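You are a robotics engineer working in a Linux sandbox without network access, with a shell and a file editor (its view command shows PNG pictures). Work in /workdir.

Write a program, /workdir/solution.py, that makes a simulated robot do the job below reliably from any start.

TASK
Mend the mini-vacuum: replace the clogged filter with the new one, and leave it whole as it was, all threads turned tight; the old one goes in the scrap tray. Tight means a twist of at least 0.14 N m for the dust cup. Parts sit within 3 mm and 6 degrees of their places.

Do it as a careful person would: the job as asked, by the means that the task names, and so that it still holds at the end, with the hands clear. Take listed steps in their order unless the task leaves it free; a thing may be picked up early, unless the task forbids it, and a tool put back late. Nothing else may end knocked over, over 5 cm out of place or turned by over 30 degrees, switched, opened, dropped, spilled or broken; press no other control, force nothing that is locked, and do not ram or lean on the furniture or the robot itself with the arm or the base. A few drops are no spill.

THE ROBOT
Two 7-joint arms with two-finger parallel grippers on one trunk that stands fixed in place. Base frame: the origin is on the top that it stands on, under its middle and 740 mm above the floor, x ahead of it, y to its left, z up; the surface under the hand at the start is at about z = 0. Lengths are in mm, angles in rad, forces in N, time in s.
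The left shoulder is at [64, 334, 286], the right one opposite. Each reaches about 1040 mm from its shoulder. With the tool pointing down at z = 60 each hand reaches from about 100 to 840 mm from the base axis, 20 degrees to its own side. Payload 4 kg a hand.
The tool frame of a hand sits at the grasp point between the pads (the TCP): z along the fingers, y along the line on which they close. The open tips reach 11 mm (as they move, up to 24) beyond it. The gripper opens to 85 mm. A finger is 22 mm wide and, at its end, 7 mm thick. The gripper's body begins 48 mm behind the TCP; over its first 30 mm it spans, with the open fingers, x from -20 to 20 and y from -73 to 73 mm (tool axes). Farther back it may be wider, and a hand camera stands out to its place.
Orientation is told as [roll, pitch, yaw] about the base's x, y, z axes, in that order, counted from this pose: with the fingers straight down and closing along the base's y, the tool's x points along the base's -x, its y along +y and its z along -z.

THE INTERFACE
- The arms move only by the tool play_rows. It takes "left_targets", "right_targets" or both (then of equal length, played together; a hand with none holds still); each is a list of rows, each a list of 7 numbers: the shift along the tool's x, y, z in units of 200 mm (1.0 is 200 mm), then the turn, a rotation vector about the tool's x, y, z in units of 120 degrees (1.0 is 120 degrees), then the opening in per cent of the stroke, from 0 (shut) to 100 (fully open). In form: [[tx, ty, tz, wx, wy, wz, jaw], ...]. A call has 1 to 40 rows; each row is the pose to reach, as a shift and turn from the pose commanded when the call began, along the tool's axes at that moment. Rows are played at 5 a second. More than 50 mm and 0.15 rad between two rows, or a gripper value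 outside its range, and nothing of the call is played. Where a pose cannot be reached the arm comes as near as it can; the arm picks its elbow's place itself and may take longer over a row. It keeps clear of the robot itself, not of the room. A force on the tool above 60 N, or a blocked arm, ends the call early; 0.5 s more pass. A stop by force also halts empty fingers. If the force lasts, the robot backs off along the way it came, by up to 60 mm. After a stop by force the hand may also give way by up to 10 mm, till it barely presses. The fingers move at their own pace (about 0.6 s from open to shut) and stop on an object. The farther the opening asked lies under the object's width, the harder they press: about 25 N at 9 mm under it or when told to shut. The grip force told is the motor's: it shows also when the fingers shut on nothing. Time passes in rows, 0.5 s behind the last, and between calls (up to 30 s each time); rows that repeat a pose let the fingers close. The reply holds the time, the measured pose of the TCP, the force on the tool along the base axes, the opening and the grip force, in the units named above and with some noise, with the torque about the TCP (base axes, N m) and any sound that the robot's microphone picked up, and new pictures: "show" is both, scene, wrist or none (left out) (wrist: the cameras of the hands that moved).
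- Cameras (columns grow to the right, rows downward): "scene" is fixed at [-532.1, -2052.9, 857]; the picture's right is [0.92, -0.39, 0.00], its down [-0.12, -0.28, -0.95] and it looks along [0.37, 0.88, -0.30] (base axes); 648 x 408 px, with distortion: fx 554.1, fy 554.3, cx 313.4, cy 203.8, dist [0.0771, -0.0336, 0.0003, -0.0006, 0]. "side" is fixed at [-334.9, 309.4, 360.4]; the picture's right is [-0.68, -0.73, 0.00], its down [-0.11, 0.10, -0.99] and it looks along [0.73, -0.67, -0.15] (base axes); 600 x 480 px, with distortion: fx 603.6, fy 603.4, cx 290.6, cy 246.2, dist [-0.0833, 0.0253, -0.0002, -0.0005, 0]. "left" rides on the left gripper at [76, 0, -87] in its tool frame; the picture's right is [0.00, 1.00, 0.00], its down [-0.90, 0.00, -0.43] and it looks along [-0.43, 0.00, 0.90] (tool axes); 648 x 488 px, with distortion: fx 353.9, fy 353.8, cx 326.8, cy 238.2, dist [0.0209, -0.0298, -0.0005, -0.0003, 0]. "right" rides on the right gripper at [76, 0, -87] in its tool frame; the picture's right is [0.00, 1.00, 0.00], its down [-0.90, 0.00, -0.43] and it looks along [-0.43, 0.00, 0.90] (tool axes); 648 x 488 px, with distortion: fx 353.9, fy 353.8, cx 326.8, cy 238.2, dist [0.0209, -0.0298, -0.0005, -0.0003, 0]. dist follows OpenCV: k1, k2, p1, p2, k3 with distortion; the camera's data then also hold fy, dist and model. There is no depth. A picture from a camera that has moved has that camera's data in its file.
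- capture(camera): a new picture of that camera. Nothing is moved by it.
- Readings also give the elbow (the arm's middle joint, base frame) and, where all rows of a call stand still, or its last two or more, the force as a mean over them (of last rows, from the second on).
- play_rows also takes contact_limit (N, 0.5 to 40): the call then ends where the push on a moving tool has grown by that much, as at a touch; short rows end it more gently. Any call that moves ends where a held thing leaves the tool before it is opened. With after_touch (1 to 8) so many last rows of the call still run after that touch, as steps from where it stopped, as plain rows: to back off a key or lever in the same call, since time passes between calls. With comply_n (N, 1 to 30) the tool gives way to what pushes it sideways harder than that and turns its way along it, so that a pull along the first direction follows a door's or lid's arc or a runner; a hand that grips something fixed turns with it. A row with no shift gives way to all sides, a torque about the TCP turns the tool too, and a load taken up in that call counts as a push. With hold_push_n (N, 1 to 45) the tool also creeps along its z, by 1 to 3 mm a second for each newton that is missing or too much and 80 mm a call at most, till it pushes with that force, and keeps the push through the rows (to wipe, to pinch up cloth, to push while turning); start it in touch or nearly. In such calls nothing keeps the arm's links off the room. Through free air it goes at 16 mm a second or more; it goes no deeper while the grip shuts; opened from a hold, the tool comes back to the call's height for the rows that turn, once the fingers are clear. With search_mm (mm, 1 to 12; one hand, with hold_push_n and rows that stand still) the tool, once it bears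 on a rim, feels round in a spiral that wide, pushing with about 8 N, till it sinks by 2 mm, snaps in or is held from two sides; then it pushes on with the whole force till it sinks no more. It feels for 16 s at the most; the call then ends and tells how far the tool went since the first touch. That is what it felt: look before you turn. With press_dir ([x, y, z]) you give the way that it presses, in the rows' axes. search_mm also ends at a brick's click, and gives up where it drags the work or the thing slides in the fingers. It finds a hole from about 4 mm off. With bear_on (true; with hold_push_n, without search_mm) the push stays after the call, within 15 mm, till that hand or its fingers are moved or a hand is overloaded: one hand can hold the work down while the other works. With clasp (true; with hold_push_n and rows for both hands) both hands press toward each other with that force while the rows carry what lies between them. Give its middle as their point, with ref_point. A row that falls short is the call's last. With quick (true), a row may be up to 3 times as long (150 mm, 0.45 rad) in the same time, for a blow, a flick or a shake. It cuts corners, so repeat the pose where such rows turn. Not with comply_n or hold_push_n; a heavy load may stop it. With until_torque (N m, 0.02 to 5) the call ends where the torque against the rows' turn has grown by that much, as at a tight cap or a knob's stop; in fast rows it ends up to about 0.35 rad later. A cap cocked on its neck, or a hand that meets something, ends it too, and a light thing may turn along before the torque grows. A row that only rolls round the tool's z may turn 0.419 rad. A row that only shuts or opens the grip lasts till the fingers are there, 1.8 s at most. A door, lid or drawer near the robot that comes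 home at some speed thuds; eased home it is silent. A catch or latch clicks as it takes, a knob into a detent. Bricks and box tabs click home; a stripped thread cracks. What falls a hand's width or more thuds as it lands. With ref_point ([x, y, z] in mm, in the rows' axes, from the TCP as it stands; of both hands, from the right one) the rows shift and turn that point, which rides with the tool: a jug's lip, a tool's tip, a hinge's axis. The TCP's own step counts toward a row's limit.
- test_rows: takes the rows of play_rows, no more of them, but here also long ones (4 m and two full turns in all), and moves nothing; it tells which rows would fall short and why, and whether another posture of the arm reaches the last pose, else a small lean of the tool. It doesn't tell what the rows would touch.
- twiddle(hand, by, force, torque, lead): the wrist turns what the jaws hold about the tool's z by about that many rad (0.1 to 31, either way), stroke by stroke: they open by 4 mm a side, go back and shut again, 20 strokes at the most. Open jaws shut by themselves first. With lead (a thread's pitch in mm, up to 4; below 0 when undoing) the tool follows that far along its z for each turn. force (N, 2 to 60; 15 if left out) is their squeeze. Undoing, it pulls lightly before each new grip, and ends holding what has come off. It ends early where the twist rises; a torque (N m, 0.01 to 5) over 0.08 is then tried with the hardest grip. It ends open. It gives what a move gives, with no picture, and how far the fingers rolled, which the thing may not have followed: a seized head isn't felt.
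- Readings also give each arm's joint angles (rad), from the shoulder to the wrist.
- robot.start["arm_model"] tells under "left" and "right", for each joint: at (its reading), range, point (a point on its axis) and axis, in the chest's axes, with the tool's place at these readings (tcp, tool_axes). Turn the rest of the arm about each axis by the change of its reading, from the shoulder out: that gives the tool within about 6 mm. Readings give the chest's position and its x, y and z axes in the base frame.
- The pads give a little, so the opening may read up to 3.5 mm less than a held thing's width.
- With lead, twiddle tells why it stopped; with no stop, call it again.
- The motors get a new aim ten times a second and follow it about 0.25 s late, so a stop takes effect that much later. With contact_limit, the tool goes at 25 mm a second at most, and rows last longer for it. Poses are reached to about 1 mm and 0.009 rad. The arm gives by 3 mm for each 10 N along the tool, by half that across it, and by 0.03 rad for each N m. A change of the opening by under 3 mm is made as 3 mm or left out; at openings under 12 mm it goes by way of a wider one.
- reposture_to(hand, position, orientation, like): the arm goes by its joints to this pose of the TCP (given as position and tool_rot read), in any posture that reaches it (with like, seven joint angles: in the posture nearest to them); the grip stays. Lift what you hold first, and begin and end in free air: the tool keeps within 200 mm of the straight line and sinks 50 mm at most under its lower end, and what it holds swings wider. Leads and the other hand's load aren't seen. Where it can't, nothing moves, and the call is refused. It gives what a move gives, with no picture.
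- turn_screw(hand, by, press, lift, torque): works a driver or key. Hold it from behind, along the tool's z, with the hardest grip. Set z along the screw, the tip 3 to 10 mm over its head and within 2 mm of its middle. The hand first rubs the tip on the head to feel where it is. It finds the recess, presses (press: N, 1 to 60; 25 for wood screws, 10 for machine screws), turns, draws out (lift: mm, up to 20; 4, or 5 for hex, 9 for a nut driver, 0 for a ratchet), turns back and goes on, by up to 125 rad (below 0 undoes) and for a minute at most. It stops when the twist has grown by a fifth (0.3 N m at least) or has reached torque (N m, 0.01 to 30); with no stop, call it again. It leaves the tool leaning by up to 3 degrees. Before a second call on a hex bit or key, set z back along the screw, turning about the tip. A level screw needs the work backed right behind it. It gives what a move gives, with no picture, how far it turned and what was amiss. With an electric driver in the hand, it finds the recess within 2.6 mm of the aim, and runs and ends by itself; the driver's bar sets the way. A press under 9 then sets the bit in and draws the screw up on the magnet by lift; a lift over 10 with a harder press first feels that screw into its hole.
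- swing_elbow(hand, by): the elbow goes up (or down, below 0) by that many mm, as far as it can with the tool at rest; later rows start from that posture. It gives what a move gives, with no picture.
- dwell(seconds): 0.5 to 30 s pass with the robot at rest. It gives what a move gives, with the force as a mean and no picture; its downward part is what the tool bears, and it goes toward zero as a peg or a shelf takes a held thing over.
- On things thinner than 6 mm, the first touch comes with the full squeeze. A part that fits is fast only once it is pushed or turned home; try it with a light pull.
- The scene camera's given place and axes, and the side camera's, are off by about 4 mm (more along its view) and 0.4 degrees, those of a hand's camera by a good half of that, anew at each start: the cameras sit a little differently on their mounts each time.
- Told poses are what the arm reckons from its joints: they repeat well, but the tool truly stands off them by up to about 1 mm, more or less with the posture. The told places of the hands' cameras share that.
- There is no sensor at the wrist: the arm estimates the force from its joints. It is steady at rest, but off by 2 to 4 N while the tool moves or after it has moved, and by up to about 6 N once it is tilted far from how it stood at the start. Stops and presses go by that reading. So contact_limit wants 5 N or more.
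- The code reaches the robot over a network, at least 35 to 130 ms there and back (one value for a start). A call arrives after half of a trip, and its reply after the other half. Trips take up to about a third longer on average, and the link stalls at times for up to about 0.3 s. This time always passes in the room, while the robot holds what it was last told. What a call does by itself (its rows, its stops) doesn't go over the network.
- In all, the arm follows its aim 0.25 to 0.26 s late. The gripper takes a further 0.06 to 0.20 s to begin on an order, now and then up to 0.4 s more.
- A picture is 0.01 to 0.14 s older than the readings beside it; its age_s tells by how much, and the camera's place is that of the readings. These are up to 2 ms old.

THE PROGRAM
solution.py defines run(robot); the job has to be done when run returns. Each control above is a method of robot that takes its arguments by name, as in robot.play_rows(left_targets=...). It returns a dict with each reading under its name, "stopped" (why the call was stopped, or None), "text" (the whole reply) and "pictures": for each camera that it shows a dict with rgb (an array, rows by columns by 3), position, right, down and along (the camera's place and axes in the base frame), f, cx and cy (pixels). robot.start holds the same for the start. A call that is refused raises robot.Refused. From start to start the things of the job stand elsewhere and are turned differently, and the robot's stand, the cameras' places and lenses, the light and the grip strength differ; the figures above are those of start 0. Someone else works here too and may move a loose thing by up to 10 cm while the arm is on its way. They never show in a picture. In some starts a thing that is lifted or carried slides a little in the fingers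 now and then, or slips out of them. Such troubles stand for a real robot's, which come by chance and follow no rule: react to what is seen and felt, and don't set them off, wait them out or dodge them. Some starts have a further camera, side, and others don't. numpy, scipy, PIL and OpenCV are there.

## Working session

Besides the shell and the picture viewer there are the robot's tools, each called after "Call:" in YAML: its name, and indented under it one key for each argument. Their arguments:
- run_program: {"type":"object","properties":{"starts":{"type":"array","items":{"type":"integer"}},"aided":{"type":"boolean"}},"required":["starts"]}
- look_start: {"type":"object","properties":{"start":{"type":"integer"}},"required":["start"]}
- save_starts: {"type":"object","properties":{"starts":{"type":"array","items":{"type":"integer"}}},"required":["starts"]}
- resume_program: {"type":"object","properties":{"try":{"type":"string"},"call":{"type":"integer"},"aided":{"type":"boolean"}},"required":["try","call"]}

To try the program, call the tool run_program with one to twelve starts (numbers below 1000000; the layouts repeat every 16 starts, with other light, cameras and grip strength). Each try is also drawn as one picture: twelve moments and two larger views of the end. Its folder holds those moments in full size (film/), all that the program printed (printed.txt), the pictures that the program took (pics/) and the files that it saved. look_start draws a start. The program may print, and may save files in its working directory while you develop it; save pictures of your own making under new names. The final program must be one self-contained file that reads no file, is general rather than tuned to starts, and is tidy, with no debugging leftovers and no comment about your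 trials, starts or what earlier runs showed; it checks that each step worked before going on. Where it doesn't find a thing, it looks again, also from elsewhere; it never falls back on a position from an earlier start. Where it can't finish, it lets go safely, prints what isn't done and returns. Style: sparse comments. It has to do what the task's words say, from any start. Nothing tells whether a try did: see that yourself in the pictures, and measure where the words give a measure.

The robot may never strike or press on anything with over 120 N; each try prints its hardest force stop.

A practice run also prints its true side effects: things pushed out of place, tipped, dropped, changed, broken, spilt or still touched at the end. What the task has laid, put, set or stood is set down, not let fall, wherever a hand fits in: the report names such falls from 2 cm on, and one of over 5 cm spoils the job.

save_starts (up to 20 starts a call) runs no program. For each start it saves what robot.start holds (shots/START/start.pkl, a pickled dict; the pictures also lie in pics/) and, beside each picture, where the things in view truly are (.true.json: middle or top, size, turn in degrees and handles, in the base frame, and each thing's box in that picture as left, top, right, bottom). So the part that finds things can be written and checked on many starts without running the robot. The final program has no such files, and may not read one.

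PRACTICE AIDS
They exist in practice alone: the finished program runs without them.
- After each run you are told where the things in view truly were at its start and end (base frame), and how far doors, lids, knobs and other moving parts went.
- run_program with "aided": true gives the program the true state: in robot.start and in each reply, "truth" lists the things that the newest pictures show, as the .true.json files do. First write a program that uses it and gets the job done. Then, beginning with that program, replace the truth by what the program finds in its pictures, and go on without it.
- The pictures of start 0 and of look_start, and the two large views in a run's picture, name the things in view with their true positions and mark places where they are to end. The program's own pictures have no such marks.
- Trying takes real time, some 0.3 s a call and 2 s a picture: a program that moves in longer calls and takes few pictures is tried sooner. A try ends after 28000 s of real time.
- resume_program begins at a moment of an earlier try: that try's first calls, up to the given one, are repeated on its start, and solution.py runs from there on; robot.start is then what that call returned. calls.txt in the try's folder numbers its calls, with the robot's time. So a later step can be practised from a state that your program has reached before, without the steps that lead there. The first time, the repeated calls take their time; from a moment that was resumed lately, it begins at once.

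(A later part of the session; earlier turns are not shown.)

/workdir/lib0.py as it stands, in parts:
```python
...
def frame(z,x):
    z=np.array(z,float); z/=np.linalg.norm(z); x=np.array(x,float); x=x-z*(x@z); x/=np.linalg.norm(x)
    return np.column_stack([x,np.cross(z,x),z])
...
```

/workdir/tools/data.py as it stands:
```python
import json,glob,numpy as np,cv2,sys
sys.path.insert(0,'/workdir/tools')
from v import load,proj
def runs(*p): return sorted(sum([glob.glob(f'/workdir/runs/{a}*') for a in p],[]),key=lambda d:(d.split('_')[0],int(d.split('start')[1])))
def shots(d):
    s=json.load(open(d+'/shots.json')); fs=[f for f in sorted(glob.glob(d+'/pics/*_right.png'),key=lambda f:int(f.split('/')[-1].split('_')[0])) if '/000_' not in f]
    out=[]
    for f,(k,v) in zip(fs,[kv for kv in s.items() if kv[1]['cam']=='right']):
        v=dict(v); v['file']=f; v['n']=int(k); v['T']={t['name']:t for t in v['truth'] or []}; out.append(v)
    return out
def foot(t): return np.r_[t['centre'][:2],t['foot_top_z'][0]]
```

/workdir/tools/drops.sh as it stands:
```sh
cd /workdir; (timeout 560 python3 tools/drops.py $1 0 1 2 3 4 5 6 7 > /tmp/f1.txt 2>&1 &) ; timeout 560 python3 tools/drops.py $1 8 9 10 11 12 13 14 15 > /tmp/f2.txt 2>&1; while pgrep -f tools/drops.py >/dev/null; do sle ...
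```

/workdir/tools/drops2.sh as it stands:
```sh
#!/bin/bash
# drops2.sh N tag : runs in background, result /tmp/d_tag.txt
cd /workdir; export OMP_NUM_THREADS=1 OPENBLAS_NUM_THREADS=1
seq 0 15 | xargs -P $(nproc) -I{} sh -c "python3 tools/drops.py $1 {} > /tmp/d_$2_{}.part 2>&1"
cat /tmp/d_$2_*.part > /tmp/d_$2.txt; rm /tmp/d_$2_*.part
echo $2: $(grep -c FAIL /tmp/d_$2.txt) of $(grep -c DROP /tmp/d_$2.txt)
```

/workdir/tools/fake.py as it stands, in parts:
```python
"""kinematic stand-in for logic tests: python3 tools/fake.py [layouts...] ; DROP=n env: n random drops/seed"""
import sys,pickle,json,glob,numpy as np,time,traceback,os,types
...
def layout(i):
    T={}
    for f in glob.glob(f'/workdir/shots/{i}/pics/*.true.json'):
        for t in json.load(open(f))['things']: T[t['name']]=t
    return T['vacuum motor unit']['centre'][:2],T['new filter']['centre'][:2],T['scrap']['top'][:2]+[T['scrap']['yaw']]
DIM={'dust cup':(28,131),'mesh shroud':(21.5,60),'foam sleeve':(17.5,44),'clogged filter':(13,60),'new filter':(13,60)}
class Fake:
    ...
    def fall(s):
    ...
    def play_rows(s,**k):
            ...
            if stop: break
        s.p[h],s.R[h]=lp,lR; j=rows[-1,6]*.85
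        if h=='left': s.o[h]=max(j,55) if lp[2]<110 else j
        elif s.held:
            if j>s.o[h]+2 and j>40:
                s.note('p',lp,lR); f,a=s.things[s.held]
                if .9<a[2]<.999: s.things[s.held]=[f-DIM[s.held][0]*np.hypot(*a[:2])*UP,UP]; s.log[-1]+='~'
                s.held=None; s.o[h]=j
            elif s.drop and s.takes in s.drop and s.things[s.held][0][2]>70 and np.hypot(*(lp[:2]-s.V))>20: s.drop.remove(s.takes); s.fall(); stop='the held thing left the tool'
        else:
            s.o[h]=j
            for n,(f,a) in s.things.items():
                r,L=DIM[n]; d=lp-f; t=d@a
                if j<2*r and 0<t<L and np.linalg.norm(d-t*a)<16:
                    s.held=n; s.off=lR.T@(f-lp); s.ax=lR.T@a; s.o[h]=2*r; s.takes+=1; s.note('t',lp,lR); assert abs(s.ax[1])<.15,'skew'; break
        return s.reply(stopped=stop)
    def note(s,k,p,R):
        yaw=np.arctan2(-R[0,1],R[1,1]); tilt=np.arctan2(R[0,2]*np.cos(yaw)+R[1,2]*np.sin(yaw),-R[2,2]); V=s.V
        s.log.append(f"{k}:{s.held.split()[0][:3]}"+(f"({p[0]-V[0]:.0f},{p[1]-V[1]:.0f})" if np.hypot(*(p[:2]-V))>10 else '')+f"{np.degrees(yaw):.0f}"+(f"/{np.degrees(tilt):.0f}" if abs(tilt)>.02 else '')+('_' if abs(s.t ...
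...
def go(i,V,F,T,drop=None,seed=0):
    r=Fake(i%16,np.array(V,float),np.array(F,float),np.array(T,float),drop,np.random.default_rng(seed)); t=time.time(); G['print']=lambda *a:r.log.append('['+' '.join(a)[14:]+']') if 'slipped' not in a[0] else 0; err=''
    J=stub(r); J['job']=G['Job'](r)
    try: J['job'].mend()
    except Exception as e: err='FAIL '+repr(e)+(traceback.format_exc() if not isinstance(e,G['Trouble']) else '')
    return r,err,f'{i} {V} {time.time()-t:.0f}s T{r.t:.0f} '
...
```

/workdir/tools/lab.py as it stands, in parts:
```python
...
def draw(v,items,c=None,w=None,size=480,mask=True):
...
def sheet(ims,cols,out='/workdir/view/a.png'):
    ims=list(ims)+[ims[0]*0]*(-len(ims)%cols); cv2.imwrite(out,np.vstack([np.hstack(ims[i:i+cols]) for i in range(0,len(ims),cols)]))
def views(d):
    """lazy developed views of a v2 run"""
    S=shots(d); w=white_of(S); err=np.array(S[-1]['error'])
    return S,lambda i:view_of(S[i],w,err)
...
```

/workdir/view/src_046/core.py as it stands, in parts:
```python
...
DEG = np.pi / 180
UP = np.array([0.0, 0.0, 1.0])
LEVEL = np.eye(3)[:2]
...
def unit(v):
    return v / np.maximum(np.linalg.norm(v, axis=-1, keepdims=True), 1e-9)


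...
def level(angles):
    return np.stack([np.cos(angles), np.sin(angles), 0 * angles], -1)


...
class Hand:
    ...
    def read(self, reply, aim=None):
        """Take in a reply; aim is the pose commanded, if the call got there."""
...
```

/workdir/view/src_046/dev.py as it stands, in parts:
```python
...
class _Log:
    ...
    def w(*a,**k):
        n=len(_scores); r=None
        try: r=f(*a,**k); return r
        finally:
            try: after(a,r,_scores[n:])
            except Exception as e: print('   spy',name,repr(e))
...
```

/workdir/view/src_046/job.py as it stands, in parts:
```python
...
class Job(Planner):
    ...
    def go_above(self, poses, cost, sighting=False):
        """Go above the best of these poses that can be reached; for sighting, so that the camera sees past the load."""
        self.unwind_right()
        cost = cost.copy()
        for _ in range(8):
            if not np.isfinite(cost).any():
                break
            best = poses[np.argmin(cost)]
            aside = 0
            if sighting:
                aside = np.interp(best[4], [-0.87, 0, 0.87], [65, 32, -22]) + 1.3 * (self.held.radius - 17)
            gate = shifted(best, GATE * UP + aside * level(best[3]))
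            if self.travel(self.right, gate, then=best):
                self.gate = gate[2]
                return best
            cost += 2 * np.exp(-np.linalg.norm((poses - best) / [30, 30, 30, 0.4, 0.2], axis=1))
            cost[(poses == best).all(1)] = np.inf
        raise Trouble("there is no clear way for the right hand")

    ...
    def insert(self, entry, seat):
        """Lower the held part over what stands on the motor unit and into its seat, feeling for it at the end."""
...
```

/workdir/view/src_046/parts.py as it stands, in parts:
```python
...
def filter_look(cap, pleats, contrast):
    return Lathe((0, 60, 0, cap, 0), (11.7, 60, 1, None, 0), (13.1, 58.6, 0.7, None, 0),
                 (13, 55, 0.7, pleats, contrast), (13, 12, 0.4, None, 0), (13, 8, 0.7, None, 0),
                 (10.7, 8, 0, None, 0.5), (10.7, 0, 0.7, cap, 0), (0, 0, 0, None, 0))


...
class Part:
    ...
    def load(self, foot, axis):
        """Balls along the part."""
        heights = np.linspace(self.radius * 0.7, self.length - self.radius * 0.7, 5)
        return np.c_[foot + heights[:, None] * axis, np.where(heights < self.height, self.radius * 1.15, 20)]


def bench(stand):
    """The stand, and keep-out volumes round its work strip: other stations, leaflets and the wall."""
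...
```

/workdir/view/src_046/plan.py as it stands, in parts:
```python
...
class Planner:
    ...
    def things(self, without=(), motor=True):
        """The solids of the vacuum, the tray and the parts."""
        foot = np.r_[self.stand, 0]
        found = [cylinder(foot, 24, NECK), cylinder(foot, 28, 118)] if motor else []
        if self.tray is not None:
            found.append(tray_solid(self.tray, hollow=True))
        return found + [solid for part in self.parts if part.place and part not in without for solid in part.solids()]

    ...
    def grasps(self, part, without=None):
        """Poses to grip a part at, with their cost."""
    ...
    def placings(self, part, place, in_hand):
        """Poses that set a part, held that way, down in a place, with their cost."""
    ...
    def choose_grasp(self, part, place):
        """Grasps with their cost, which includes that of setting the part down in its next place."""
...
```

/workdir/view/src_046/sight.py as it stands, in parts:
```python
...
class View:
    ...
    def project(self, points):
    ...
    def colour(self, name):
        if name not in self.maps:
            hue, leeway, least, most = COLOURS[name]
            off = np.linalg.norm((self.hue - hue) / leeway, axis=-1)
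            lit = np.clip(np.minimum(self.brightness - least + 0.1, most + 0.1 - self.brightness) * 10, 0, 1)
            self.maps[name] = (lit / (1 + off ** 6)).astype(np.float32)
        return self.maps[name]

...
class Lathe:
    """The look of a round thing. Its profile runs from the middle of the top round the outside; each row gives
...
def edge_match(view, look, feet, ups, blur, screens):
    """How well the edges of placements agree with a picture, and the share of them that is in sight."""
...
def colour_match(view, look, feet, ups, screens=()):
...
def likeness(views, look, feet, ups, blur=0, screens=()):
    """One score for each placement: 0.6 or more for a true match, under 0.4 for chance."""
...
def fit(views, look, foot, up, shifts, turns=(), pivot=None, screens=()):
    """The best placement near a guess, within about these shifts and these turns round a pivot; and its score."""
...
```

```bash
cd /workdir && while pgrep -f drops.py >/dev/null; do sleep 2; done; sleep 1; sed -i 's/-P $(nproc)/-P 2/' tools/drops2.sh; cat /tmp/bash_jobs.1000/649f36bcceda/stdout; grep FAIL /tmp/d_base.txt | sed -E "s/FAIL Trouble\('there is no clear.*//; s/\.0//g; s/ [0-9]+s T[0-9]+ //; s/ there is no cl//" | cut -c1-200 | head -30
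```

```text
2
base: 31 of 96
2 0 [230, -200] t:mes(122,82)-114 DROP(133,51,36) t:mes(147,62)-125/20_ || [] FAIL AssertionError('skew')Traceback (most recent call last):
3 0 [230, -200] t:mes(122,82)-114 DROP(95,69,64) t:mes(88,59)82/-30_ || [] FAIL AssertionError('skew')Traceback (most recent call last):
5 0 [230, -200] t:foa(-60,96)-102 DROP(-181,-17,114) t:foa(-182,-10)-83/30_ || [] FAIL AssertionError('skew')Traceback (most recent call last):
0 1 [280, -200] t:mes(136,-16)-162 DROP(122,-57,-39) t:mes(129,-63)-57_ || [] FAIL AssertionError('skew')Traceback (most recent call last):
1 1 [280, -200] t:foa-150 DROP(-104,-55,-122) t:clo-150/20 p:clo(-31,-129)-162/20 t:new(30,119)-90 p:new-150 || ['foa g0 T0 F0 the hand canno'] FAIL Trouble('the hand cannot get at the foam sleeve')
3 1 [280, -200] t:new(30,119)-90 DROP(96,42,inv) t:new(104,31)126/30 p:new(131,60)162/-60_ t:new(139,58)144_ || [] FAIL AssertionError('skew')Traceback (most recent call last):
2 10 [330, -300] t:new(1,-104)132 DROP(3,-213,156) || ['new g0 T0 F0 the hand canno'] FAIL Trouble('the hand cannot get at the new filter')
3 12 [330, -200] t:dus(122,-128)180 DROP(67,-124,79) || ['dus g0 T0 F0 the hand canno'] FAIL Trouble('the hand cannot get at the dust cup')
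4 12 [330, -200] t:foa(-102,96)-102 DROP(-70,118,173) || ['foa g0 T0 F0 the hand canno'] FAIL Trouble('the hand cannot get at the foam sleeve')
1 13 [280, -250] t:dus45 DROP(-24,-206,3) t:mes-162/20 p:mes(-172,96)-108/20 t:foa-162 p:foa(136,96)-108 t:clo-162 p:clo(131,-93)156 || ['dus g0 T0 F0 the hand canno'] FAIL Trouble('the hand cannot ge
4 13 [280, -250] t:dus(24,-184)90 DROP(-4,-176,157) || ['dus g0 T0 F0 the hand canno'] FAIL Trouble('the hand cannot get at the dust cup')
3 15 [280, -200] t:mes-150 DROP(158,101,inv) t:foa-150 p:foa(-60,96)-90 t:clo-150 p:clo(96,-153)180 t:new(-121,-86)174/30 p:new-144/30 || ['mes g111 T0 F0'] 
4 15 [280, -200] t:mes(122,82)-114 DROP(150,86,11) t:mes(159,86)-7/-20_ || [] FAIL AssertionError('skew')Traceback (most recent call last):
5 15 [280, -200] t:new(-121,-86)174/30 DROP(-74,-85,-77) || ['new g4 T0 F0'] 
2 2 [230, -200] t:mes-144 DROP(182,57,-96) t:foa-144 p:foa(136,-44)-126 t:clo-144/20 p:clo(-1,-148)150/20 t:new(-42,67)-84/20 p:new-144/20 || ['mes g0 T0 F0 the hand canno'] FAIL Trouble('the hand can
5 2 [230, -200] t:new(-42,67)-84/20 DROP(-99,75,120) || ['new g14 T0 F0'] 
1 3 [230, -200] t:mes-144 DROP(146,-15,11) t:foa-144 p:foa(136,96)-90 t:clo-144/10 p:clo(49,-144)-174/10 t:new(-75,57)-66/20 p:new-144/20 || [] FAIL AssertionError('skew')Traceback (most recent call l
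1 4 [280, -200] t:clo-150/20 DROP(46,-115,inv) || ['clo g15 T0 F0'] 
5 4 [280, -200] t:foa-150 DROP(146,95,-6) t:clo-150/20 p:clo(-51,-132)162/20 t:new(-96,53)-84/20 p:new-150/20 t:mes(136,54)-96 p:mes(-60,96)-90 || [] FAIL AssertionError('skew')Traceback (most recent 
0 5 [280, -200] t:foa(-60,96)-102 DROP(-135,21,0) t:foa(-148,22)-162/20_ || [] FAIL AssertionError('skew')Traceback (most recent call last):
2 5 [280, -200] t:mes-150 DROP(129,79,-173) t:foa-150 p:foa(-60,96)-90 t:clo-150 p:clo(97,-164)-144 t:new(-115,-36)-90/30 p:new-156/30 || [] FAIL AssertionError('skew')Traceback (most recent call last
3 5 [280, -200] t:foa-150 DROP(-68,80,146) t:clo-150 p:clo(97,-164)-144 t:new(-115,-36)-90/30 p:new-156/30 t:foa(-61,77)-15/-20_ || [] FAIL AssertionError('skew')Traceback (most recent call last):
5 5 [280, -200] t:mes(122,82)-114 DROP(-16,97,-26) t:mes(-8,93)-45_ || [] FAIL AssertionError('skew')Traceback (most recent call last):
0 6 [330, -200] t:foa-156 DROP(-127,91,-6) t:clo-156 p:clo(1,-157)150 t:new(-142,-192)96/30 p:new-156/30 t:foa(-114,89)-24/-20_ || [] FAIL AssertionError('skew')Traceback (most recent call last):
1 6 [330, -200] t:foa-156 DROP(-54,93,-42) t:clo-156 p:clo(1,-157)150 t:new(-142,-192)96/30 p:new-156/30 t:foa(-48,90)-25/-20_ || [] FAIL AssertionError('skew')Traceback (most recent call last):
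5 6 [330, -200] t:mes-156 DROP(128,115,166) t:foa-156 p:foa(-102,96)-90 t:clo-156 p:clo(1,-157)150 t:new(-142,-192)96/30 p:new-156/30 || ['mes g0 T0 F0 the hand canno'] FAIL Trouble('the hand cannot g
0 9 [230, -200] t:new(79,19)-126 DROP(75,62,inv) || ['new g85 T0 F0'] 
1 9 [230, -200] t:foa(-60,96)-102 DROP(-115,50,-17) t:foa(-122,49)1/50_ || [] FAIL AssertionError('skew')Traceback (most recent call last):
2 9 [230, -200] t:foa(-60,96)-102 DROP(-72,119,-122) t:foa(-75,113)-105_ || [] FAIL AssertionError('skew')Traceback (most recent call last):
3 9 [230, -200] t:mes(136,96)-102 DROP(139,126,1) || ['mes g0 T0 F0 the hand canno'] FAIL Trouble('the hand cannot get at the mesh shroud')
```

```bash
cd /workdir && python3 - <<'E'
s=open('tools/fake.py').read()
s=s.replace("assert abs(s.ax[1])<.15,'skew'; break","s.align(lp,lR); break")
s=s.replace("    def note(s,k,p,R):","""    def align(s,p,R):
        if abs(s.ax[1])>.9: s.o['right']=DIM[s.held][1]; return
        assert abs(s.ax[1])<.4,'skew'
        t=-s.off@s.ax; c=(s.off+t*s.ax)*[1,0,1]; s.ax=G['unit'](s.ax*[1,0,1]); s.off=c-t*s.ax; s.things[s.held]=[p+R@s.off,R@s.ax]
    def note(s,k,p,R):""")
s=s.replace("if j<2*r and 0<t<L and np.linalg.norm(d-t*a)<16:","if j<2*r and 0<t<L and np.linalg.norm(d-t*a)<20:")
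s=s.replace("elif s.drop and s.takes in s.drop and s.things[s.held][0][2]>70 and np.hypot(*(lp[:2]-s.V))>20: s.drop.remove(s.takes); s.fall(); stop='the held thing left the tool'",
"elif s.drop and s.takes in s.drop and s.things[s.held][0][2]>70 and np.hypot(*(lp[:2]-s.V))>20:\n                s.drop.remove(s.takes)\n                if s.split(): s.fall(); stop='the held thing left the tool'")
s=s.replace("    def align(s,p,R):","    def split(s): return True\n    def align(s,p,R):")
open('tools/fake.py','w').write(s)
E
cat > tools/drops.py <<'E'
"""python3 tools/drops.py N layout [take seed]: N random drops at each carry, with diagnosis"""
import sys,os; sys.path.insert(0,'/workdir/tools'); os.environ.setdefault('MARGIN','2')
from fake import *
N=int(sys.argv[1]); J=G['Job']; rec=J.recover; note=[]; ONLY=tuple(map(int,sys.argv[3:5])); me={}
def recover(s,t):
    if 'no clear way' in str(t) or 'cannot get' in str(t):
        if os.environ.get('DEBUG'): exec(open(os.environ['DEBUG']).read(),{**G,'J':s,'np':np}); os._exit(0)
        if s.held: d=f"held {s.held.name[:3]} slant {np.degrees(G['slant'](s.in_hand)):.0f} T{np.isfinite(s.placings(s.held,'table',s.in_hand)[1]).sum()} F{np.isfinite(s.placings(s.held,'flat',s.in_hand)[1]).sum()}"
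        else:
            p=s.last; d=f"{p.name[:3]} g{np.isfinite(s.grasps(p)[1]).sum()} T{np.isfinite(s.choose_grasp(p,'table')[1]).sum()} F{np.isfinite(s.choose_grasp(p,'flat')[1]).sum()}"
        note.append(d+' '+str(t)[:14])
        if len(s.mishaps)>2: raise t
    rec(s,t)
J.recover=recover; adv=J.advance
class Over(BaseException): pass
def advance(s,p,place):
    s.last=p
    if me and p.name==me['part'] and (p.axis[2]>.99 and possible(s.choose_grasp(p,'stand' if p is not s.old else 'tray'))): raise Over
    adv(s,p,place)
    if me and p.name==me['part'] and p.place=='tray' and p is s.old: raise Over
possible=G['possible']; J.advance=advance
arr=J.arrange
def arrange(s,*goals):
    if me and not me.get('in'):
        me['in']=1; p=[p for p in s.parts if p.name==me['part']][0]
    arr(s,*goals)
seek=J.seek
def seek_(s,p):
    seek(s,p)
    if me and not me.get('in'):
        me['in']=1; s.arrange((p,'tray' if p is s.old else 'stand')); raise Over
J.seek=seek_
def split(s):
    for seed in range(N):
        if ONLY and ONLY!=(s.takes,seed): continue
        pid=os.fork()
        if not pid: me.update(part=s.held,tag=f'{I} {s.takes} {seed}',r=s,t=time.time()); s.rng=np.random.default_rng([I,s.takes,seed]); s.drop=None; s.log=[s.held[:3]]; return True
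        os.waitpid(pid,0)
    return False
Fake.split=split
I=int(sys.argv[2]); err=''
try: r,err,o=go(I,*layout(I),list(range(1,10)))
except Over: pass
if me: print(me['tag'],f"{time.time()-me['t']:.0f}s",' '.join([x for x in me['r'].log if x[0]!='['][:9]),'||',*note[-1:],err[:400],flush=True); os._exit(0)
if err: print('MAIN',err)
E
time bash tools/drops2.sh 1 base; grep FAIL /tmp/d_base.txt | cut -c1-200 | head -40
```

```text
Still running in the background as job /tmp/bash_jobs.1000/a89559510564 (pid 12369).
```

```bash
cd /workdir && cat /tmp/d_base_*.part | cut -c1-180 | head -30; ls /tmp/d_base_*.part | wc -l
```

```text
0 2 0 0s dus DROP(72,-47,up) || 
0 3 0 4s mes DROP(135,8,164) t:mes(118,14)146/-20_ p:mes(-175,27)-18/55~ || 
0 4 0 12s foa DROP(-179,14,140) t:foa(-186,16)-21/40_ p:foa(154,-179)54/-33~ || 
0 5 0 0s clo DROP(43,-168,T147) || 
0 6 0 1s new DROP(-83,-137,26) || new g0 T0 F0 the hand canno FAIL Trouble('the hand cannot get at the new filter')
0 7 0 4s foa DROP(-93,49,16) t:foa(-106,49)-2/50_ p:foa(153,-166)54/-23 t:foa(148,-173)-126 p:foa-146/17 || 
0 8 0 17s mes DROP(114,59,inv) t:mes(109,65)132/-40 p:mes(-183,50)18/50_ t:mes(-163,57)-162/40_ p:mes(86,91)-36/-50 || 
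0 9 0 0s dus DROP(110,24,up) || 
1 2 0 10s dus DROP(88,-148,-53) t:dus(82,-140)127_ p:dus(102,-150)-126_ t:dus(102,-150)-126/40_ p:dus(134,74)-108/-50 || 
1 3 0 4s mes DROP(129,-6,5) t:mes(138,-6)-12/-20_ p:mes(-168,1)-144/55~ || 
1 4 0 21s foa DROP(-114,15,-151) t:foa(-115,16)-133/30_ p:foa(105,87)-108/-43 t:foa(109,100)-108 p:foa(136,96)-72/-17 || 
1 5 0 0s clo DROP(-31,-155,T-172) || 
1 6 0 1s new DROP(40,93,-2) t:new(57,89)159/40_ p:new(65,78)-18/-50 || 
1 7 0 38s foa DROP(29,87,71) t:foa(31,93)-109_ p:foa(113,78)144_ t:foa(113,78)144/20_ p:foa(143,56)162/-53~ || 
1 8 0 2s mes DROP(153,-11,141) t:mes(146,-5)-38/40_ p:mes(134,88)-108/-50 || 
1 9 0 0s dus DROP(61,-104,up) || 
10 2 0 5s dus DROP(102,-149,177) t:dus(111,-151)-165/-40_ p:dus(124,75)108/50 || 
10 3 0 4s mes DROP(88,75,-149) t:mes(80,71)-168/-20_ p:mes(-174,59)-72/55~ || 
10 4 0 0s foa DROP(141,36,inv) || 
10 5 0 16s clo DROP(-50,-162,77) t:clo(-48,-153)78_ p:clo(111,-63)72_ t:clo(111,-63)72/-40_ p:clo(-135,-140)150/50 || 
10 6 0 22s new DROP(17,-132,inv) t:new(17,-146)-90/-40 p:new(-132,24)126/50_ t:new(-149,47)-54/50_ p:new(4,-173)54/-40 || 
2 2 0 3s dus DROP(149,-91,-110) t:dus(157,-70)70/40_ p:dus(127,76)-54/-50 || 
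2 3 0 6s mes DROP(136,7,-129) t:mes(131,-0)-111/-20_ p:mes(-177,14)-18/55~ || 
2 4 0 50s foa DROP(148,-29,19) t:foa(136,-33)-160_ p:foa(144,-27)-54_ t:foa(140,-21)-54/-30_ p:foa(-179,14)-18/43 t:foa(-168,11)-18/40 p:foa(-175,-6)-126/40 t:foa(-175,-6)-126/30 |
2 5 0 1s clo DROP(-69,-79,-99) || clo g0 T0 F0 the hand canno FAIL Trouble('the hand cannot get at the clogged filter')
2 6 0 187s new DROP(-170,77,32) || new g28 T0 F0 there is no cl FAIL Trouble('there is no clear way for the right hand')
2 7 0 15s foa DROP(133,-45,-143) t:foa(137,-40)-125/30_ p:foa(152,-79)72/-43 t:foa(149,-90)-108/20 p:foa-143/37 || 
2 8 0 1s mes DROP(98,11,73) t:mes(103,28)-107/20_ p:mes(124,94)-54/-55~ || 
2 9 0 1s dus DROP(97,-76,79) t:dus(98,-73)-101/40_ p:dus(127,76)-54/-50 || 
3 2 0 1s dus DROP(143,-46,127) t:dus(148,-54)-52/40_ p:dus(127,76)-54/-50 || 
11
```

```bash
cd /workdir && while pgrep -f drops.py >/dev/null; do sleep 2; done; sleep 1; cat /tmp/bash_jobs.1000/a89559510564/stdout | cut -c1-150 | head -30
```

```text
Still running in the background as job /tmp/bash_jobs.1000/4326a0dc440c (pid 12516).
```

```bash
cd /workdir; cat /tmp/bash_jobs.1000/a89559510564/stdout | sed -E "s/FAIL Trouble.*//" | cut -c1-150 | head -40; cat /tmp/bash_jobs.1000/a89559510564/stderr
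```

```text
base: 32 of 128
0 6 0 1s new DROP(-83,-137,26) || new g0 T0 F0 the hand canno 
11 2 0 1s dus DROP(177,-84,84) || dus g0 T0 F0 the hand canno 
11 4 0 2s foa DROP(-84,131,-164) || foa g0 T0 F0 the hand canno 
11 5 0 66s clo DROP(-141,-73,83) t:new(-158,4)-114/30 p:new(-172,68)-90/30 t:new(-172,68)-126/20 p:new(-172,82)-126/20 t:new(-172,82)-120/20 p:new(-17
11 6 0 255s new DROP(-235,20,-86) || new g21 T0 F0 there is no cl 
12 6 0 342s new DROP(-152,-137,inv) t:new(-148,-124)-108/50 p:new(138,-14)-36/-40_ || new g22 T0 F0 there is no cl 
13 4 0 1s foa DROP(92,113,-155) || foa g0 T0 F0 the hand canno 
14 6 0 11s new DROP(-133,-26,-5) || new g1 T0 F0 there is no cl 
14 8 0 1s mes DROP(115,115,10) || mes g0 T0 F0 the hand canno 
15 5 0 3s clo DROP(37,-64,29) || clo g0 T0 F0 the hand canno 
15 6 0 54s new DROP(-67,-133,inv) || new g47 T0 F0 there is no cl 
15 7 0 2s foa DROP(-113,112,0) || foa g0 T0 F0 the hand canno 
2 5 0 1s clo DROP(-69,-79,-99) || clo g0 T0 F0 the hand canno 
2 6 0 187s new DROP(-170,77,32) || new g28 T0 F0 there is no cl 
3 4 0 53s foa DROP(155,40,76) t:foa(153,33)-86/10_ || held foa slant 100 T0 F0 there is no cl 
3 5 0 1s clo DROP(-93,-198,-58) || clo g0 T0 F0 the hand canno 
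3 6 0 11s new DROP(-5,66,26) || new g1 T0 F0 there is no cl 
3 8 0 3s mes DROP(169,119,up) || mes g0 T0 F0 the hand canno 
4 5 0 33s clo DROP(64,-127,inv) || clo g11 T0 F0 there is no cl 
4 6 0 51s new DROP(-121,116,inv) || new g27 T0 F0 there is no cl 
5 3 0 2s mes DROP(30,121,156) || mes g0 T0 F0 the hand canno 
5 9 0 1s dus DROP(98,-68,5) || dus g0 T0 F0 the hand canno 
6 5 0 2s clo DROP(137,-220,-172) || clo g0 T0 F0 the hand canno 
6 6 0 1s new DROP(-76,-107,116) || new g0 T0 F0 the hand canno 
6 9 0 1s dus DROP(175,22,84) || dus g0 T0 F0 the hand canno 
7 5 0 13s clo DROP(-171,-166,122) || clo g1 T0 F0 there is no cl 
7 6 0 11s new DROP(-103,-85,14) || new g1 T0 F0 there is no cl 
8 4 0 2s foa DROP(-167,132,-85) || foa g0 T0 F0 the hand canno 
9 2 0 1s dus DROP(178,20,94) || dus g0 T0 F0 the hand canno 
9 5 0 30s clo DROP(164,-207,up) t:dus(150,-86)-174 p:dus(150,-86)180 t:dus(150,-86)-174 p:dus(150,-86)180 t:dus(150,-86)-174 p:dus(150,-86)180 t:dus(1
9 6 0 379s new DROP(26,92,117) || new g38 T0 F0 there is no cl 
9 7 0 2s foa DROP(-97,112,151) || foa g0 T0 F0 the hand canno 

real	22m54.271s
user	41m32.094s
sys	1m30.182s
```

```bash
cd /workdir && python3 - <<'E'
import json,glob,collections,numpy as np
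A=collections.defaultdict(list)
for i in range(16):
    T={}
    for f in glob.glob(f'shots/{i}/pics/*.true.json'):
        for t in json.load(open(f))['things']:
            if 'centre' in t: T[(t['name'],tuple(np.round(t['centre'],-1)))]=t
    V=[t for k,t in T.items() if k[0]=='vacuum motor unit'][0]['centre']
    for k,t in T.items(): A[k[0]].append((*np.round(np.subtract(t['centre'],[V[0],V[1],0])),*np.round(t['size']),round(t['yaw'])))
for k,v in A.items():
    v=np.array(v); print(k,len(v),v.min(0)[:3],v.max(0)[:3],v[0,3:6],v[:,6].min(),v[:,6].max())
E
python3 - <<'E'
import pickle
s=pickle.load(open('/workdir/shots/0/start.pkl','rb')); print(s['arm_model']['right']['range'])
E
```

```text
[[-3.05433, 3.05433], [-2.19911, 2.19911], [-3.05433, 3.05433], [0.03491, 2.53073], [-3.05433, 3.05433], [-2.04204, 2.04204], [-3.05433, 3.05433]]Traceback (most recent call last):
  File "<stdin>", line 9, in <module>
KeyError: 'size'
```

```bash
cd /workdir && python3 - <<'E'
import json,glob,collections,numpy as np
A=collections.defaultdict(list)
for i in range(16):
    T={}
    for f in glob.glob(f'shots/{i}/pics/*.true.json'):
        for t in json.load(open(f))['things']:
            if 'centre' in t: T[(t['name'],tuple(np.round(t['centre'],-1)))]=t
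    V=[t for k,t in T.items() if k[0]=='vacuum motor unit'][0]['centre']
    for k,t in T.items():
        sz=[v for kk,v in t.items() if 'size' in kk or 'extent' in kk]
        A[k[0]].append((*np.round(np.subtract(t['centre'],[V[0],V[1],0])),*(np.round(sz[0]) if sz else [0,0,0]),round(t['yaw'])))
print(t)
for k,v in A.items():
    v=np.array(v); print(k,len(v),v.min(0)[:3],v.max(0)[:3],v[0,3:6],v[:,6].min(),v[:,6].max())
E
cat > /tmp/a.py <<'E'
import sys,re; sys.path.insert(0,'/workdir/tools')
from lab import *
d='/workdir/runs/046_start406'; S,V=views(d); st=np.array([330,-200.])
x,y=np.meshgrid(np.arange(-330,330,.75),np.arange(330,-400,-.75)); P=np.stack([x+st[0],y+st[1],0*x],-1)
ims=[]
for i in range(4):
    v=V(i); u=v.project(P).astype(np.float32); im=cv2.remap(v.picture['rgb'][:,:,::-1].copy(),u,None,cv2.INTER_LINEAR).astype(float); w=cv2.remap(v.clear,u,None,cv2.INTER_LINEAR)*((P-v.eye)@v.frame[:,2]>50)
    ims.append(np.where(w[...,None]>.5,im,np.nan))
im=np.nan_to_num(np.nanmedian(ims,0)).astype(np.uint8).copy()
for z,c in ((8,(0,255,0)),(70,(255,0,255))):
    D=np.min([s(P+z*UP) for s in bench(st)],0); im[abs(D)<.6]=c
cv2.imwrite('view/a.png',im)
E
python3 /tmp/a.py 2>/dev/null
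```

```text
Traceback (most recent call last):
  File "<stdin>", line 11, in <module>
KeyError: 'yaw'
```

View /workdir/view/a.png

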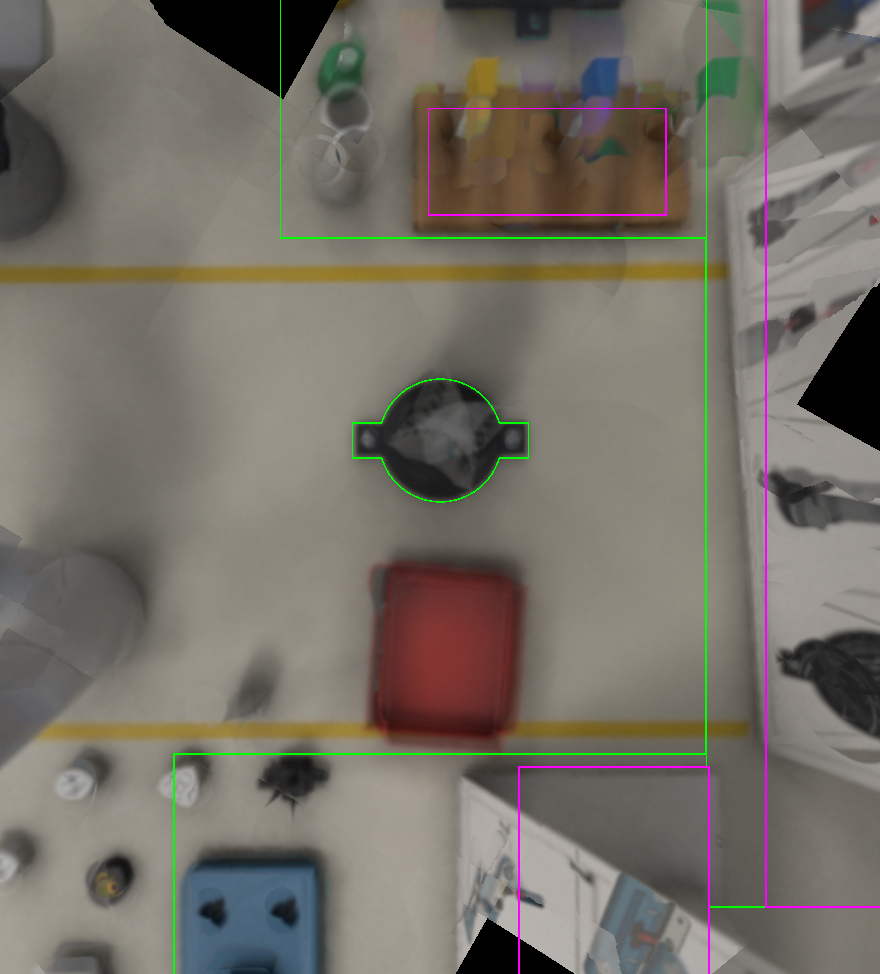

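```bash
cd /workdir && cat > /tmp/a.py <<'E'
import sys,re; sys.path.insert(0,'/workdir/tools')
from lab import *
d='/workdir/runs/046_start405'; S,V=views(d); look=filter_look("white","pale",.7); ims=[]
for i in (41,43,44):
    v=V(i); t=[t for t in S[i]['truth'] if t['name']=='new filter'][0]; print(t)
    a=unit(np.array([-.6,.8,0])); c=np.array(t['centre'],float); f=c-30*a
    print([ (k,round(float(likeness([v],look,(f+k*a)[None],a[None])[0]),2)) for k in range(-6,11,2)])
    print(fit([v],look,f,a,6*LEVEL,[.12*UP],c)); print(edge_match(v,look,f[None],a[None],0,()),colour_match(v,look,f[None],a[None]))
    ims+= [draw(v,[(look,f,a)],c,90 if i<43 else 130,500)]
    ims+= [cv2.resize(cv2.cvtColor((v.colour('pale')*255).astype(np.uint8),8),(500,500))]
sheet(ims[::2]+ims[1::2],3)
E
python3 /tmp/a.py
```

```text
{'name': 'new filter', 'centre': [339.0, -255.0, 13.0], 'size': [26.0, 26.0, 60.0], 'yaw': 37.0, 'tilt': 90, 'foot_top_z': [-4.0, 30.0]}
[(-6, 0.16), (-4, 0.2), (-2, 0.18), (0, 0.32), (2, 0.19), (4, 0.34), (6, 0.33), (8, 0.36), (10, 0.31)]
(array([ 354.81, -275.29,   13.  ]), array([-0.6,  0.8,  0. ]), np.float64(0.3940556565193501))
(array([0.41]), array([1.])) [0.27]
{'name': 'new filter', 'centre': [339.0, -255.0, 13.0], 'size': [26.0, 26.0, 60.0], 'yaw': 37.0, 'tilt': 90, 'foot_top_z': [-4.0, 30.0]}
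[(-6, 0.13), (-4, 0.17), (-2, 0.17), (0, 0.23), (2, 0.15), (4, 0.25), (6, 0.21), (8, 0.3), (10, 0.29)]
(array([ 352.86, -272.42,   13.  ]), array([-0.61,  0.8 ,  0.  ]), np.float64(0.4025027927448081))
(array([0.27]), array([1.])) [0.25]
{'name': 'new filter', 'centre': [340.0, -256.0, 98.0], 'size': [26.0, 26.0, 60.0], 'yaw': 36.0, 'tilt': 90, 'foot_top_z': [81.0, 115.0]}
[(-6, 0.13), (-4, 0.25), (-2, 0.27), (0, 0.39), (2, 0.31), (4, 0.34), (6, 0.26), (8, 0.26), (10, 0.23)]
(array([ 358.07, -279.84,   98.  ]), array([-0.59,  0.8 ,  0.  ]), np.float64(0.43302146803328834))
(array([0.25]), array([0.89])) [0.66]
```

View /workdir/view/a.png

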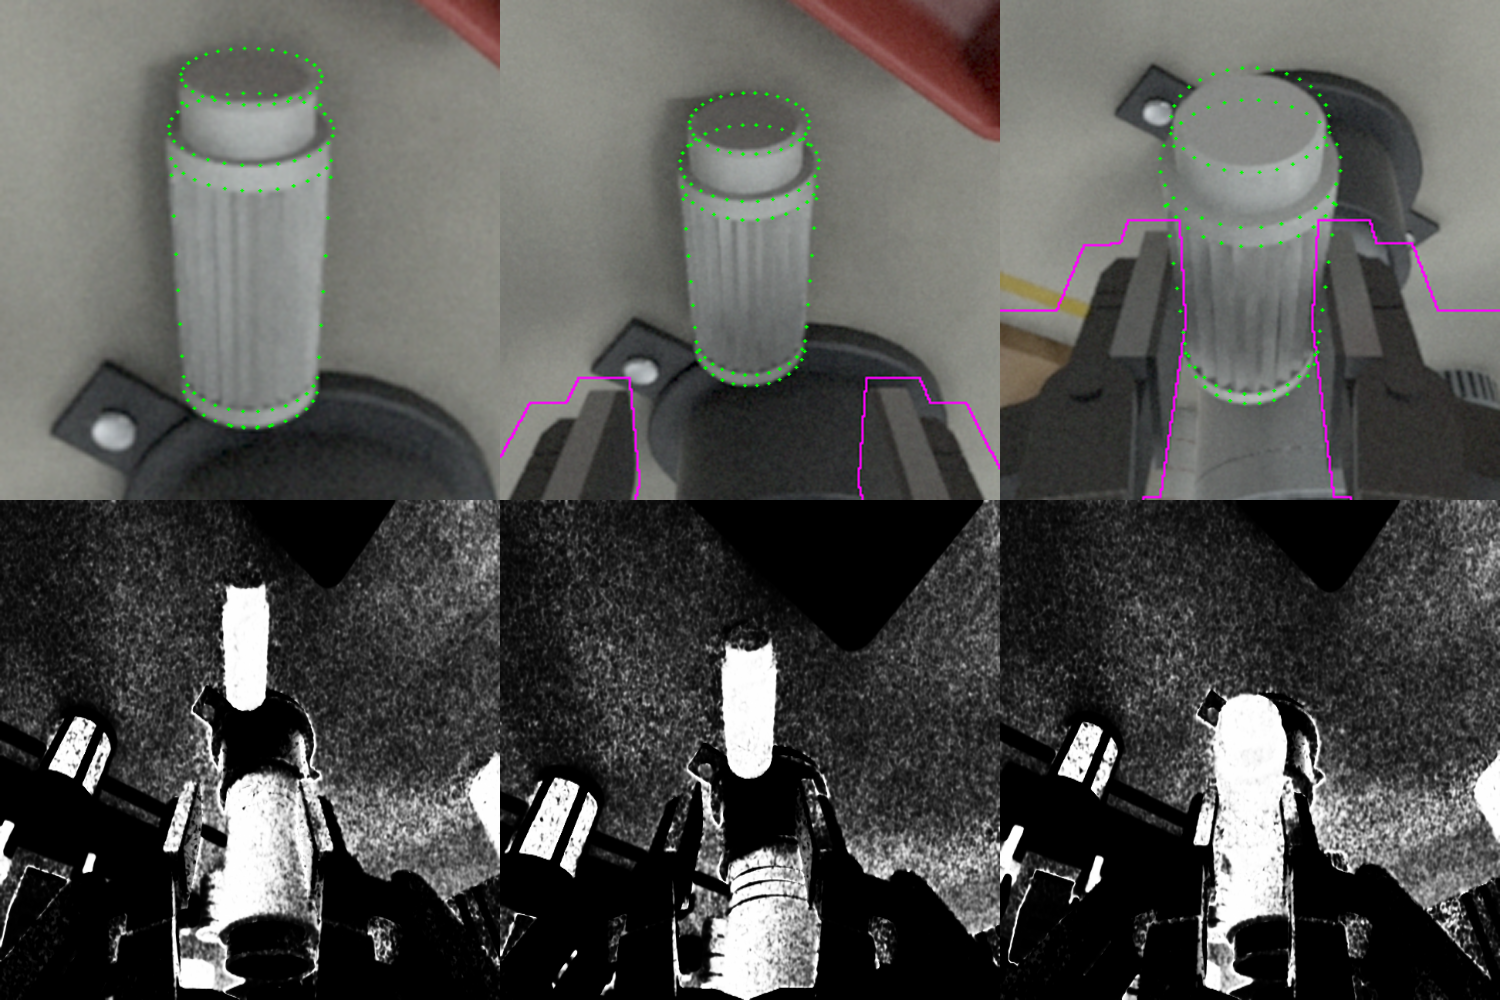

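```bash
cd /workdir && cat > /tmp/a.py <<'E'
import sys,re,glob; sys.path.insert(0,'/workdir/tools')
from lab import *
class L2(Lathe):
    def spots(s,feet,ups,eye):
        p,c,w=Lathe.spots(s,feet,ups,eye); nh=s.patches[5]
        return p,c,w*np.where(abs(nh)>.9,np.clip(2*nh*ups[:,2:],0.2,1),1)
for d in sorted(glob.glob('runs/0[34][0-9]_start*')):
    if not os.path.exists(d+'/shots.json'): continue
    try: S,V=views('/workdir/'+d)
    except Exception: continue
    for nm,args in (('new filter',("white","pale",.7)),('clogged filter',("tan","brown",1))):
        idx=[i for i,s in enumerate(S) if any(t['name']==nm and abs(t.get('tilt',0)-90)<3 and t['centre'][2]<20 for t in s['truth'] or [])]
        if not idx: continue
        A=filter_look(*args); B=filter_look(*args); B.__class__=L2
        T=lambda i:np.array([t for t in S[i]['truth'] if t['name']==nm][0]['centre'],float)
        ov=[i for i in idx if 'overview' in S[i]['who']][:4]; cl=[i for i in idx if 'approach' in S[i]['who'] and np.linalg.norm(T(i)[:2]-S[i]['reply']['right_position'][:2])<30][:3]
        for grp in ([ov] if len(ov)>2 else [])+[[i] for i in cl]:
            vs=[V(i) for i in grp]; c=T(grp[-1]); W=level(np.arange(0,360,4)*DEG); o=[]
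            a=W[np.argmax(np.max([likeness(vs,B,c+k*W-30*W,W,1.5) for k in (-1,0,1)],0))]
            for lk in (A,B):
                f,b,s=fit(vs,lk,c-30*a,a,6*LEVEL,[.12*UP],c); e=f+30*b-c; r=fit(vs,lk,c+30*a,-a,6*LEVEL,[.12*UP],c)[2]
                o.append(f'{s:.2f} (rev {r:.2f}) along {e@a:5.1f} side {np.cross(a,e)[2]:4.1f}')
            print(d[5:],nm[:3],len(grp),' | '.join(o),flush=True)
E
timeout 500 python3 /tmp/a.py 2>&1 | head -60
```

```text
039_start220 clo 4 0.36 (rev 0.29) along   0.2 side -1.3 | 0.39 (rev 0.31) along   0.2 side -1.2
039_start224 clo 4 0.56 (rev 0.48) along  -0.5 side  0.8 | 0.56 (rev 0.49) along  -0.4 side  0.8
039_start224 clo 1 0.45 (rev 0.62) along  -0.9 side -0.1 | 0.66 (rev 0.67) along  -0.9 side -0.1
039_start224 clo 1 0.41 (rev 0.59) along  -1.0 side -0.4 | 0.64 (rev 0.66) along  -1.0 side -0.4
039_start224 clo 1 0.42 (rev 0.62) along   2.7 side -0.3 | 0.63 (rev 0.67) along  -1.0 side -0.3
039_start229 new 4 0.35 (rev 0.34) along  -1.9 side -1.6 | 0.39 (rev 0.38) along  -1.8 side -1.4
039_start230 new 4 0.31 (rev 0.26) along   1.0 side -0.4 | 0.41 (rev 0.33) along   0.9 side -0.4
046_start404 new 4 0.45 (rev 0.42) along   0.7 side -2.9 | 0.47 (rev 0.45) along   0.7 side -3.1
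046_start405 new 4 0.48 (rev 0.39) along   1.0 side  0.3 | 0.51 (rev 0.42) along   1.0 side  0.2
046_start405 new 1 0.42 (rev 0.59) along   7.8 side -0.5 | 0.56 (rev 0.60) along  -0.1 side -0.3
046_start405 new 1 0.44 (rev 0.59) along   7.6 side -0.8 | 0.54 (rev 0.60) along  -0.1 side -0.7
046_start405 new 1 0.40 (rev 0.50) along   7.7 side -0.6 | 0.50 (rev 0.55) along  -0.5 side -0.6
046_start407 clo 4 0.41 (rev 0.40) along  -0.9 side -0.1 | 0.47 (rev 0.39) along  -1.0 side -0.8
046_start410 clo 4 0.50 (rev 0.43) along   0.4 side -0.9 | 0.52 (rev 0.38) along   0.2 side -0.2
```

```bash
cd /workdir && cat > /tmp/a.py <<'E'
import sys,re,glob; sys.path.insert(0,'/workdir/tools')
from lab import *
class L2(Lathe):
    def spots(s,feet,ups,eye):
        p,c,w=Lathe.spots(s,feet,ups,eye); nh=s.patches[5]
        return p,c,w*np.where(abs(nh)>.9,np.clip(2*nh*ups[:,2:],0.2,1),1)
def fl(cap,pleats,contrast,rs=10.7,hs=8,R=13,hb=12):
    return L2((0, 60, 0, cap, 0), (11.7, 60, 1, None, 0), (13.1, 58.6, 0.7, None, 0),
                 (13, 55, 0.7, pleats, contrast), (R, hb, 0.4, None, 0), (R, hs, 0.7, None, 0),
                 (rs, hs, 0, None, 0.5), (rs, 0, 0.7, cap, 0), (0, 0, 0, None, 0))
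for d,nm,args,ids,a in (('046_start405','new filter',("white","pale",.7),(41,43),unit(np.array([-.6,.8,0]))),):
    S,V=views('/workdir/runs/'+d)
    for i in ids:
        v=V(i); c=np.array([t for t in S[i]['truth'] if t['name']==nm][0]['centre'],float)
        for k,vals in (('rs',(9.5,9.8,10.1,10.4,10.7,11)),('hs',(7,7.5,8,8.5,9)),('R',(12.4,12.7,13,13.3)),('hb',(11,11.5,12,12.5,13))):
            print(i,k,[(x,round(float(fit([v],fl(*args,**{'rs':10.1,k:x}),c-30*a,a,2*np.eye(3),[.04*UP],c)[2]),2)) for x in vals])
    v=V(43); lk=fl(*args,rs=10.1); f,b,s=fit([v],lk,c-30*a,a,2*np.eye(3),[.04*UP],c); f2,b2,s2=fit([v],lk,c+30*a,-a,6*LEVEL,[.12*UP],c); print(s,s2,f2+30*b2-c)
    E=np.linalg.norm(v.edges,axis=-1); u=v.project(c).astype(int); e=cv2.resize(cv2.cvtColor((E*255).clip(0,255).astype(np.uint8)[u[1]-80:u[1]+80,u[0]-80:u[0]+80],8),(560,560),interpolation=cv2.INTER_CUBIC)
    sheet([draw(v,[(lk,f,b)],c,80,560),draw(v,[(lk,f2,b2)],c,80,560),e],3)
E
timeout 500 python3 /tmp/a.py 2>&1 | head -60
```

```text
41 rs [(9.5, 0.6), (9.8, 0.59), (10.1, 0.59), (10.4, 0.58), (10.7, 0.57), (11, 0.56)]
41 hs [(7, 0.53), (7.5, 0.56), (8, 0.59), (8.5, 0.57), (9, 0.52)]
41 R [(12.4, 0.54), (12.7, 0.58), (13, 0.59), (13.3, 0.57)]
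41 hb [(11, 0.57), (11.5, 0.57), (12, 0.59), (12.5, 0.59), (13, 0.57)]
43 rs [(9.5, 0.56), (9.8, 0.53), (10.1, 0.52), (10.4, 0.52), (10.7, 0.51), (11, 0.49)]
43 hs [(7, 0.49), (7.5, 0.5), (8, 0.52), (8.5, 0.53), (9, 0.49)]
43 R [(12.4, 0.46), (12.7, 0.5), (13, 0.52), (13.3, 0.51)]
43 hb [(11, 0.5), (11.5, 0.51), (12, 0.52), (12.5, 0.53), (13, 0.52)]
0.5200475001773964 0.5450382242443745 [-3.59  5.66  0.  ]
```

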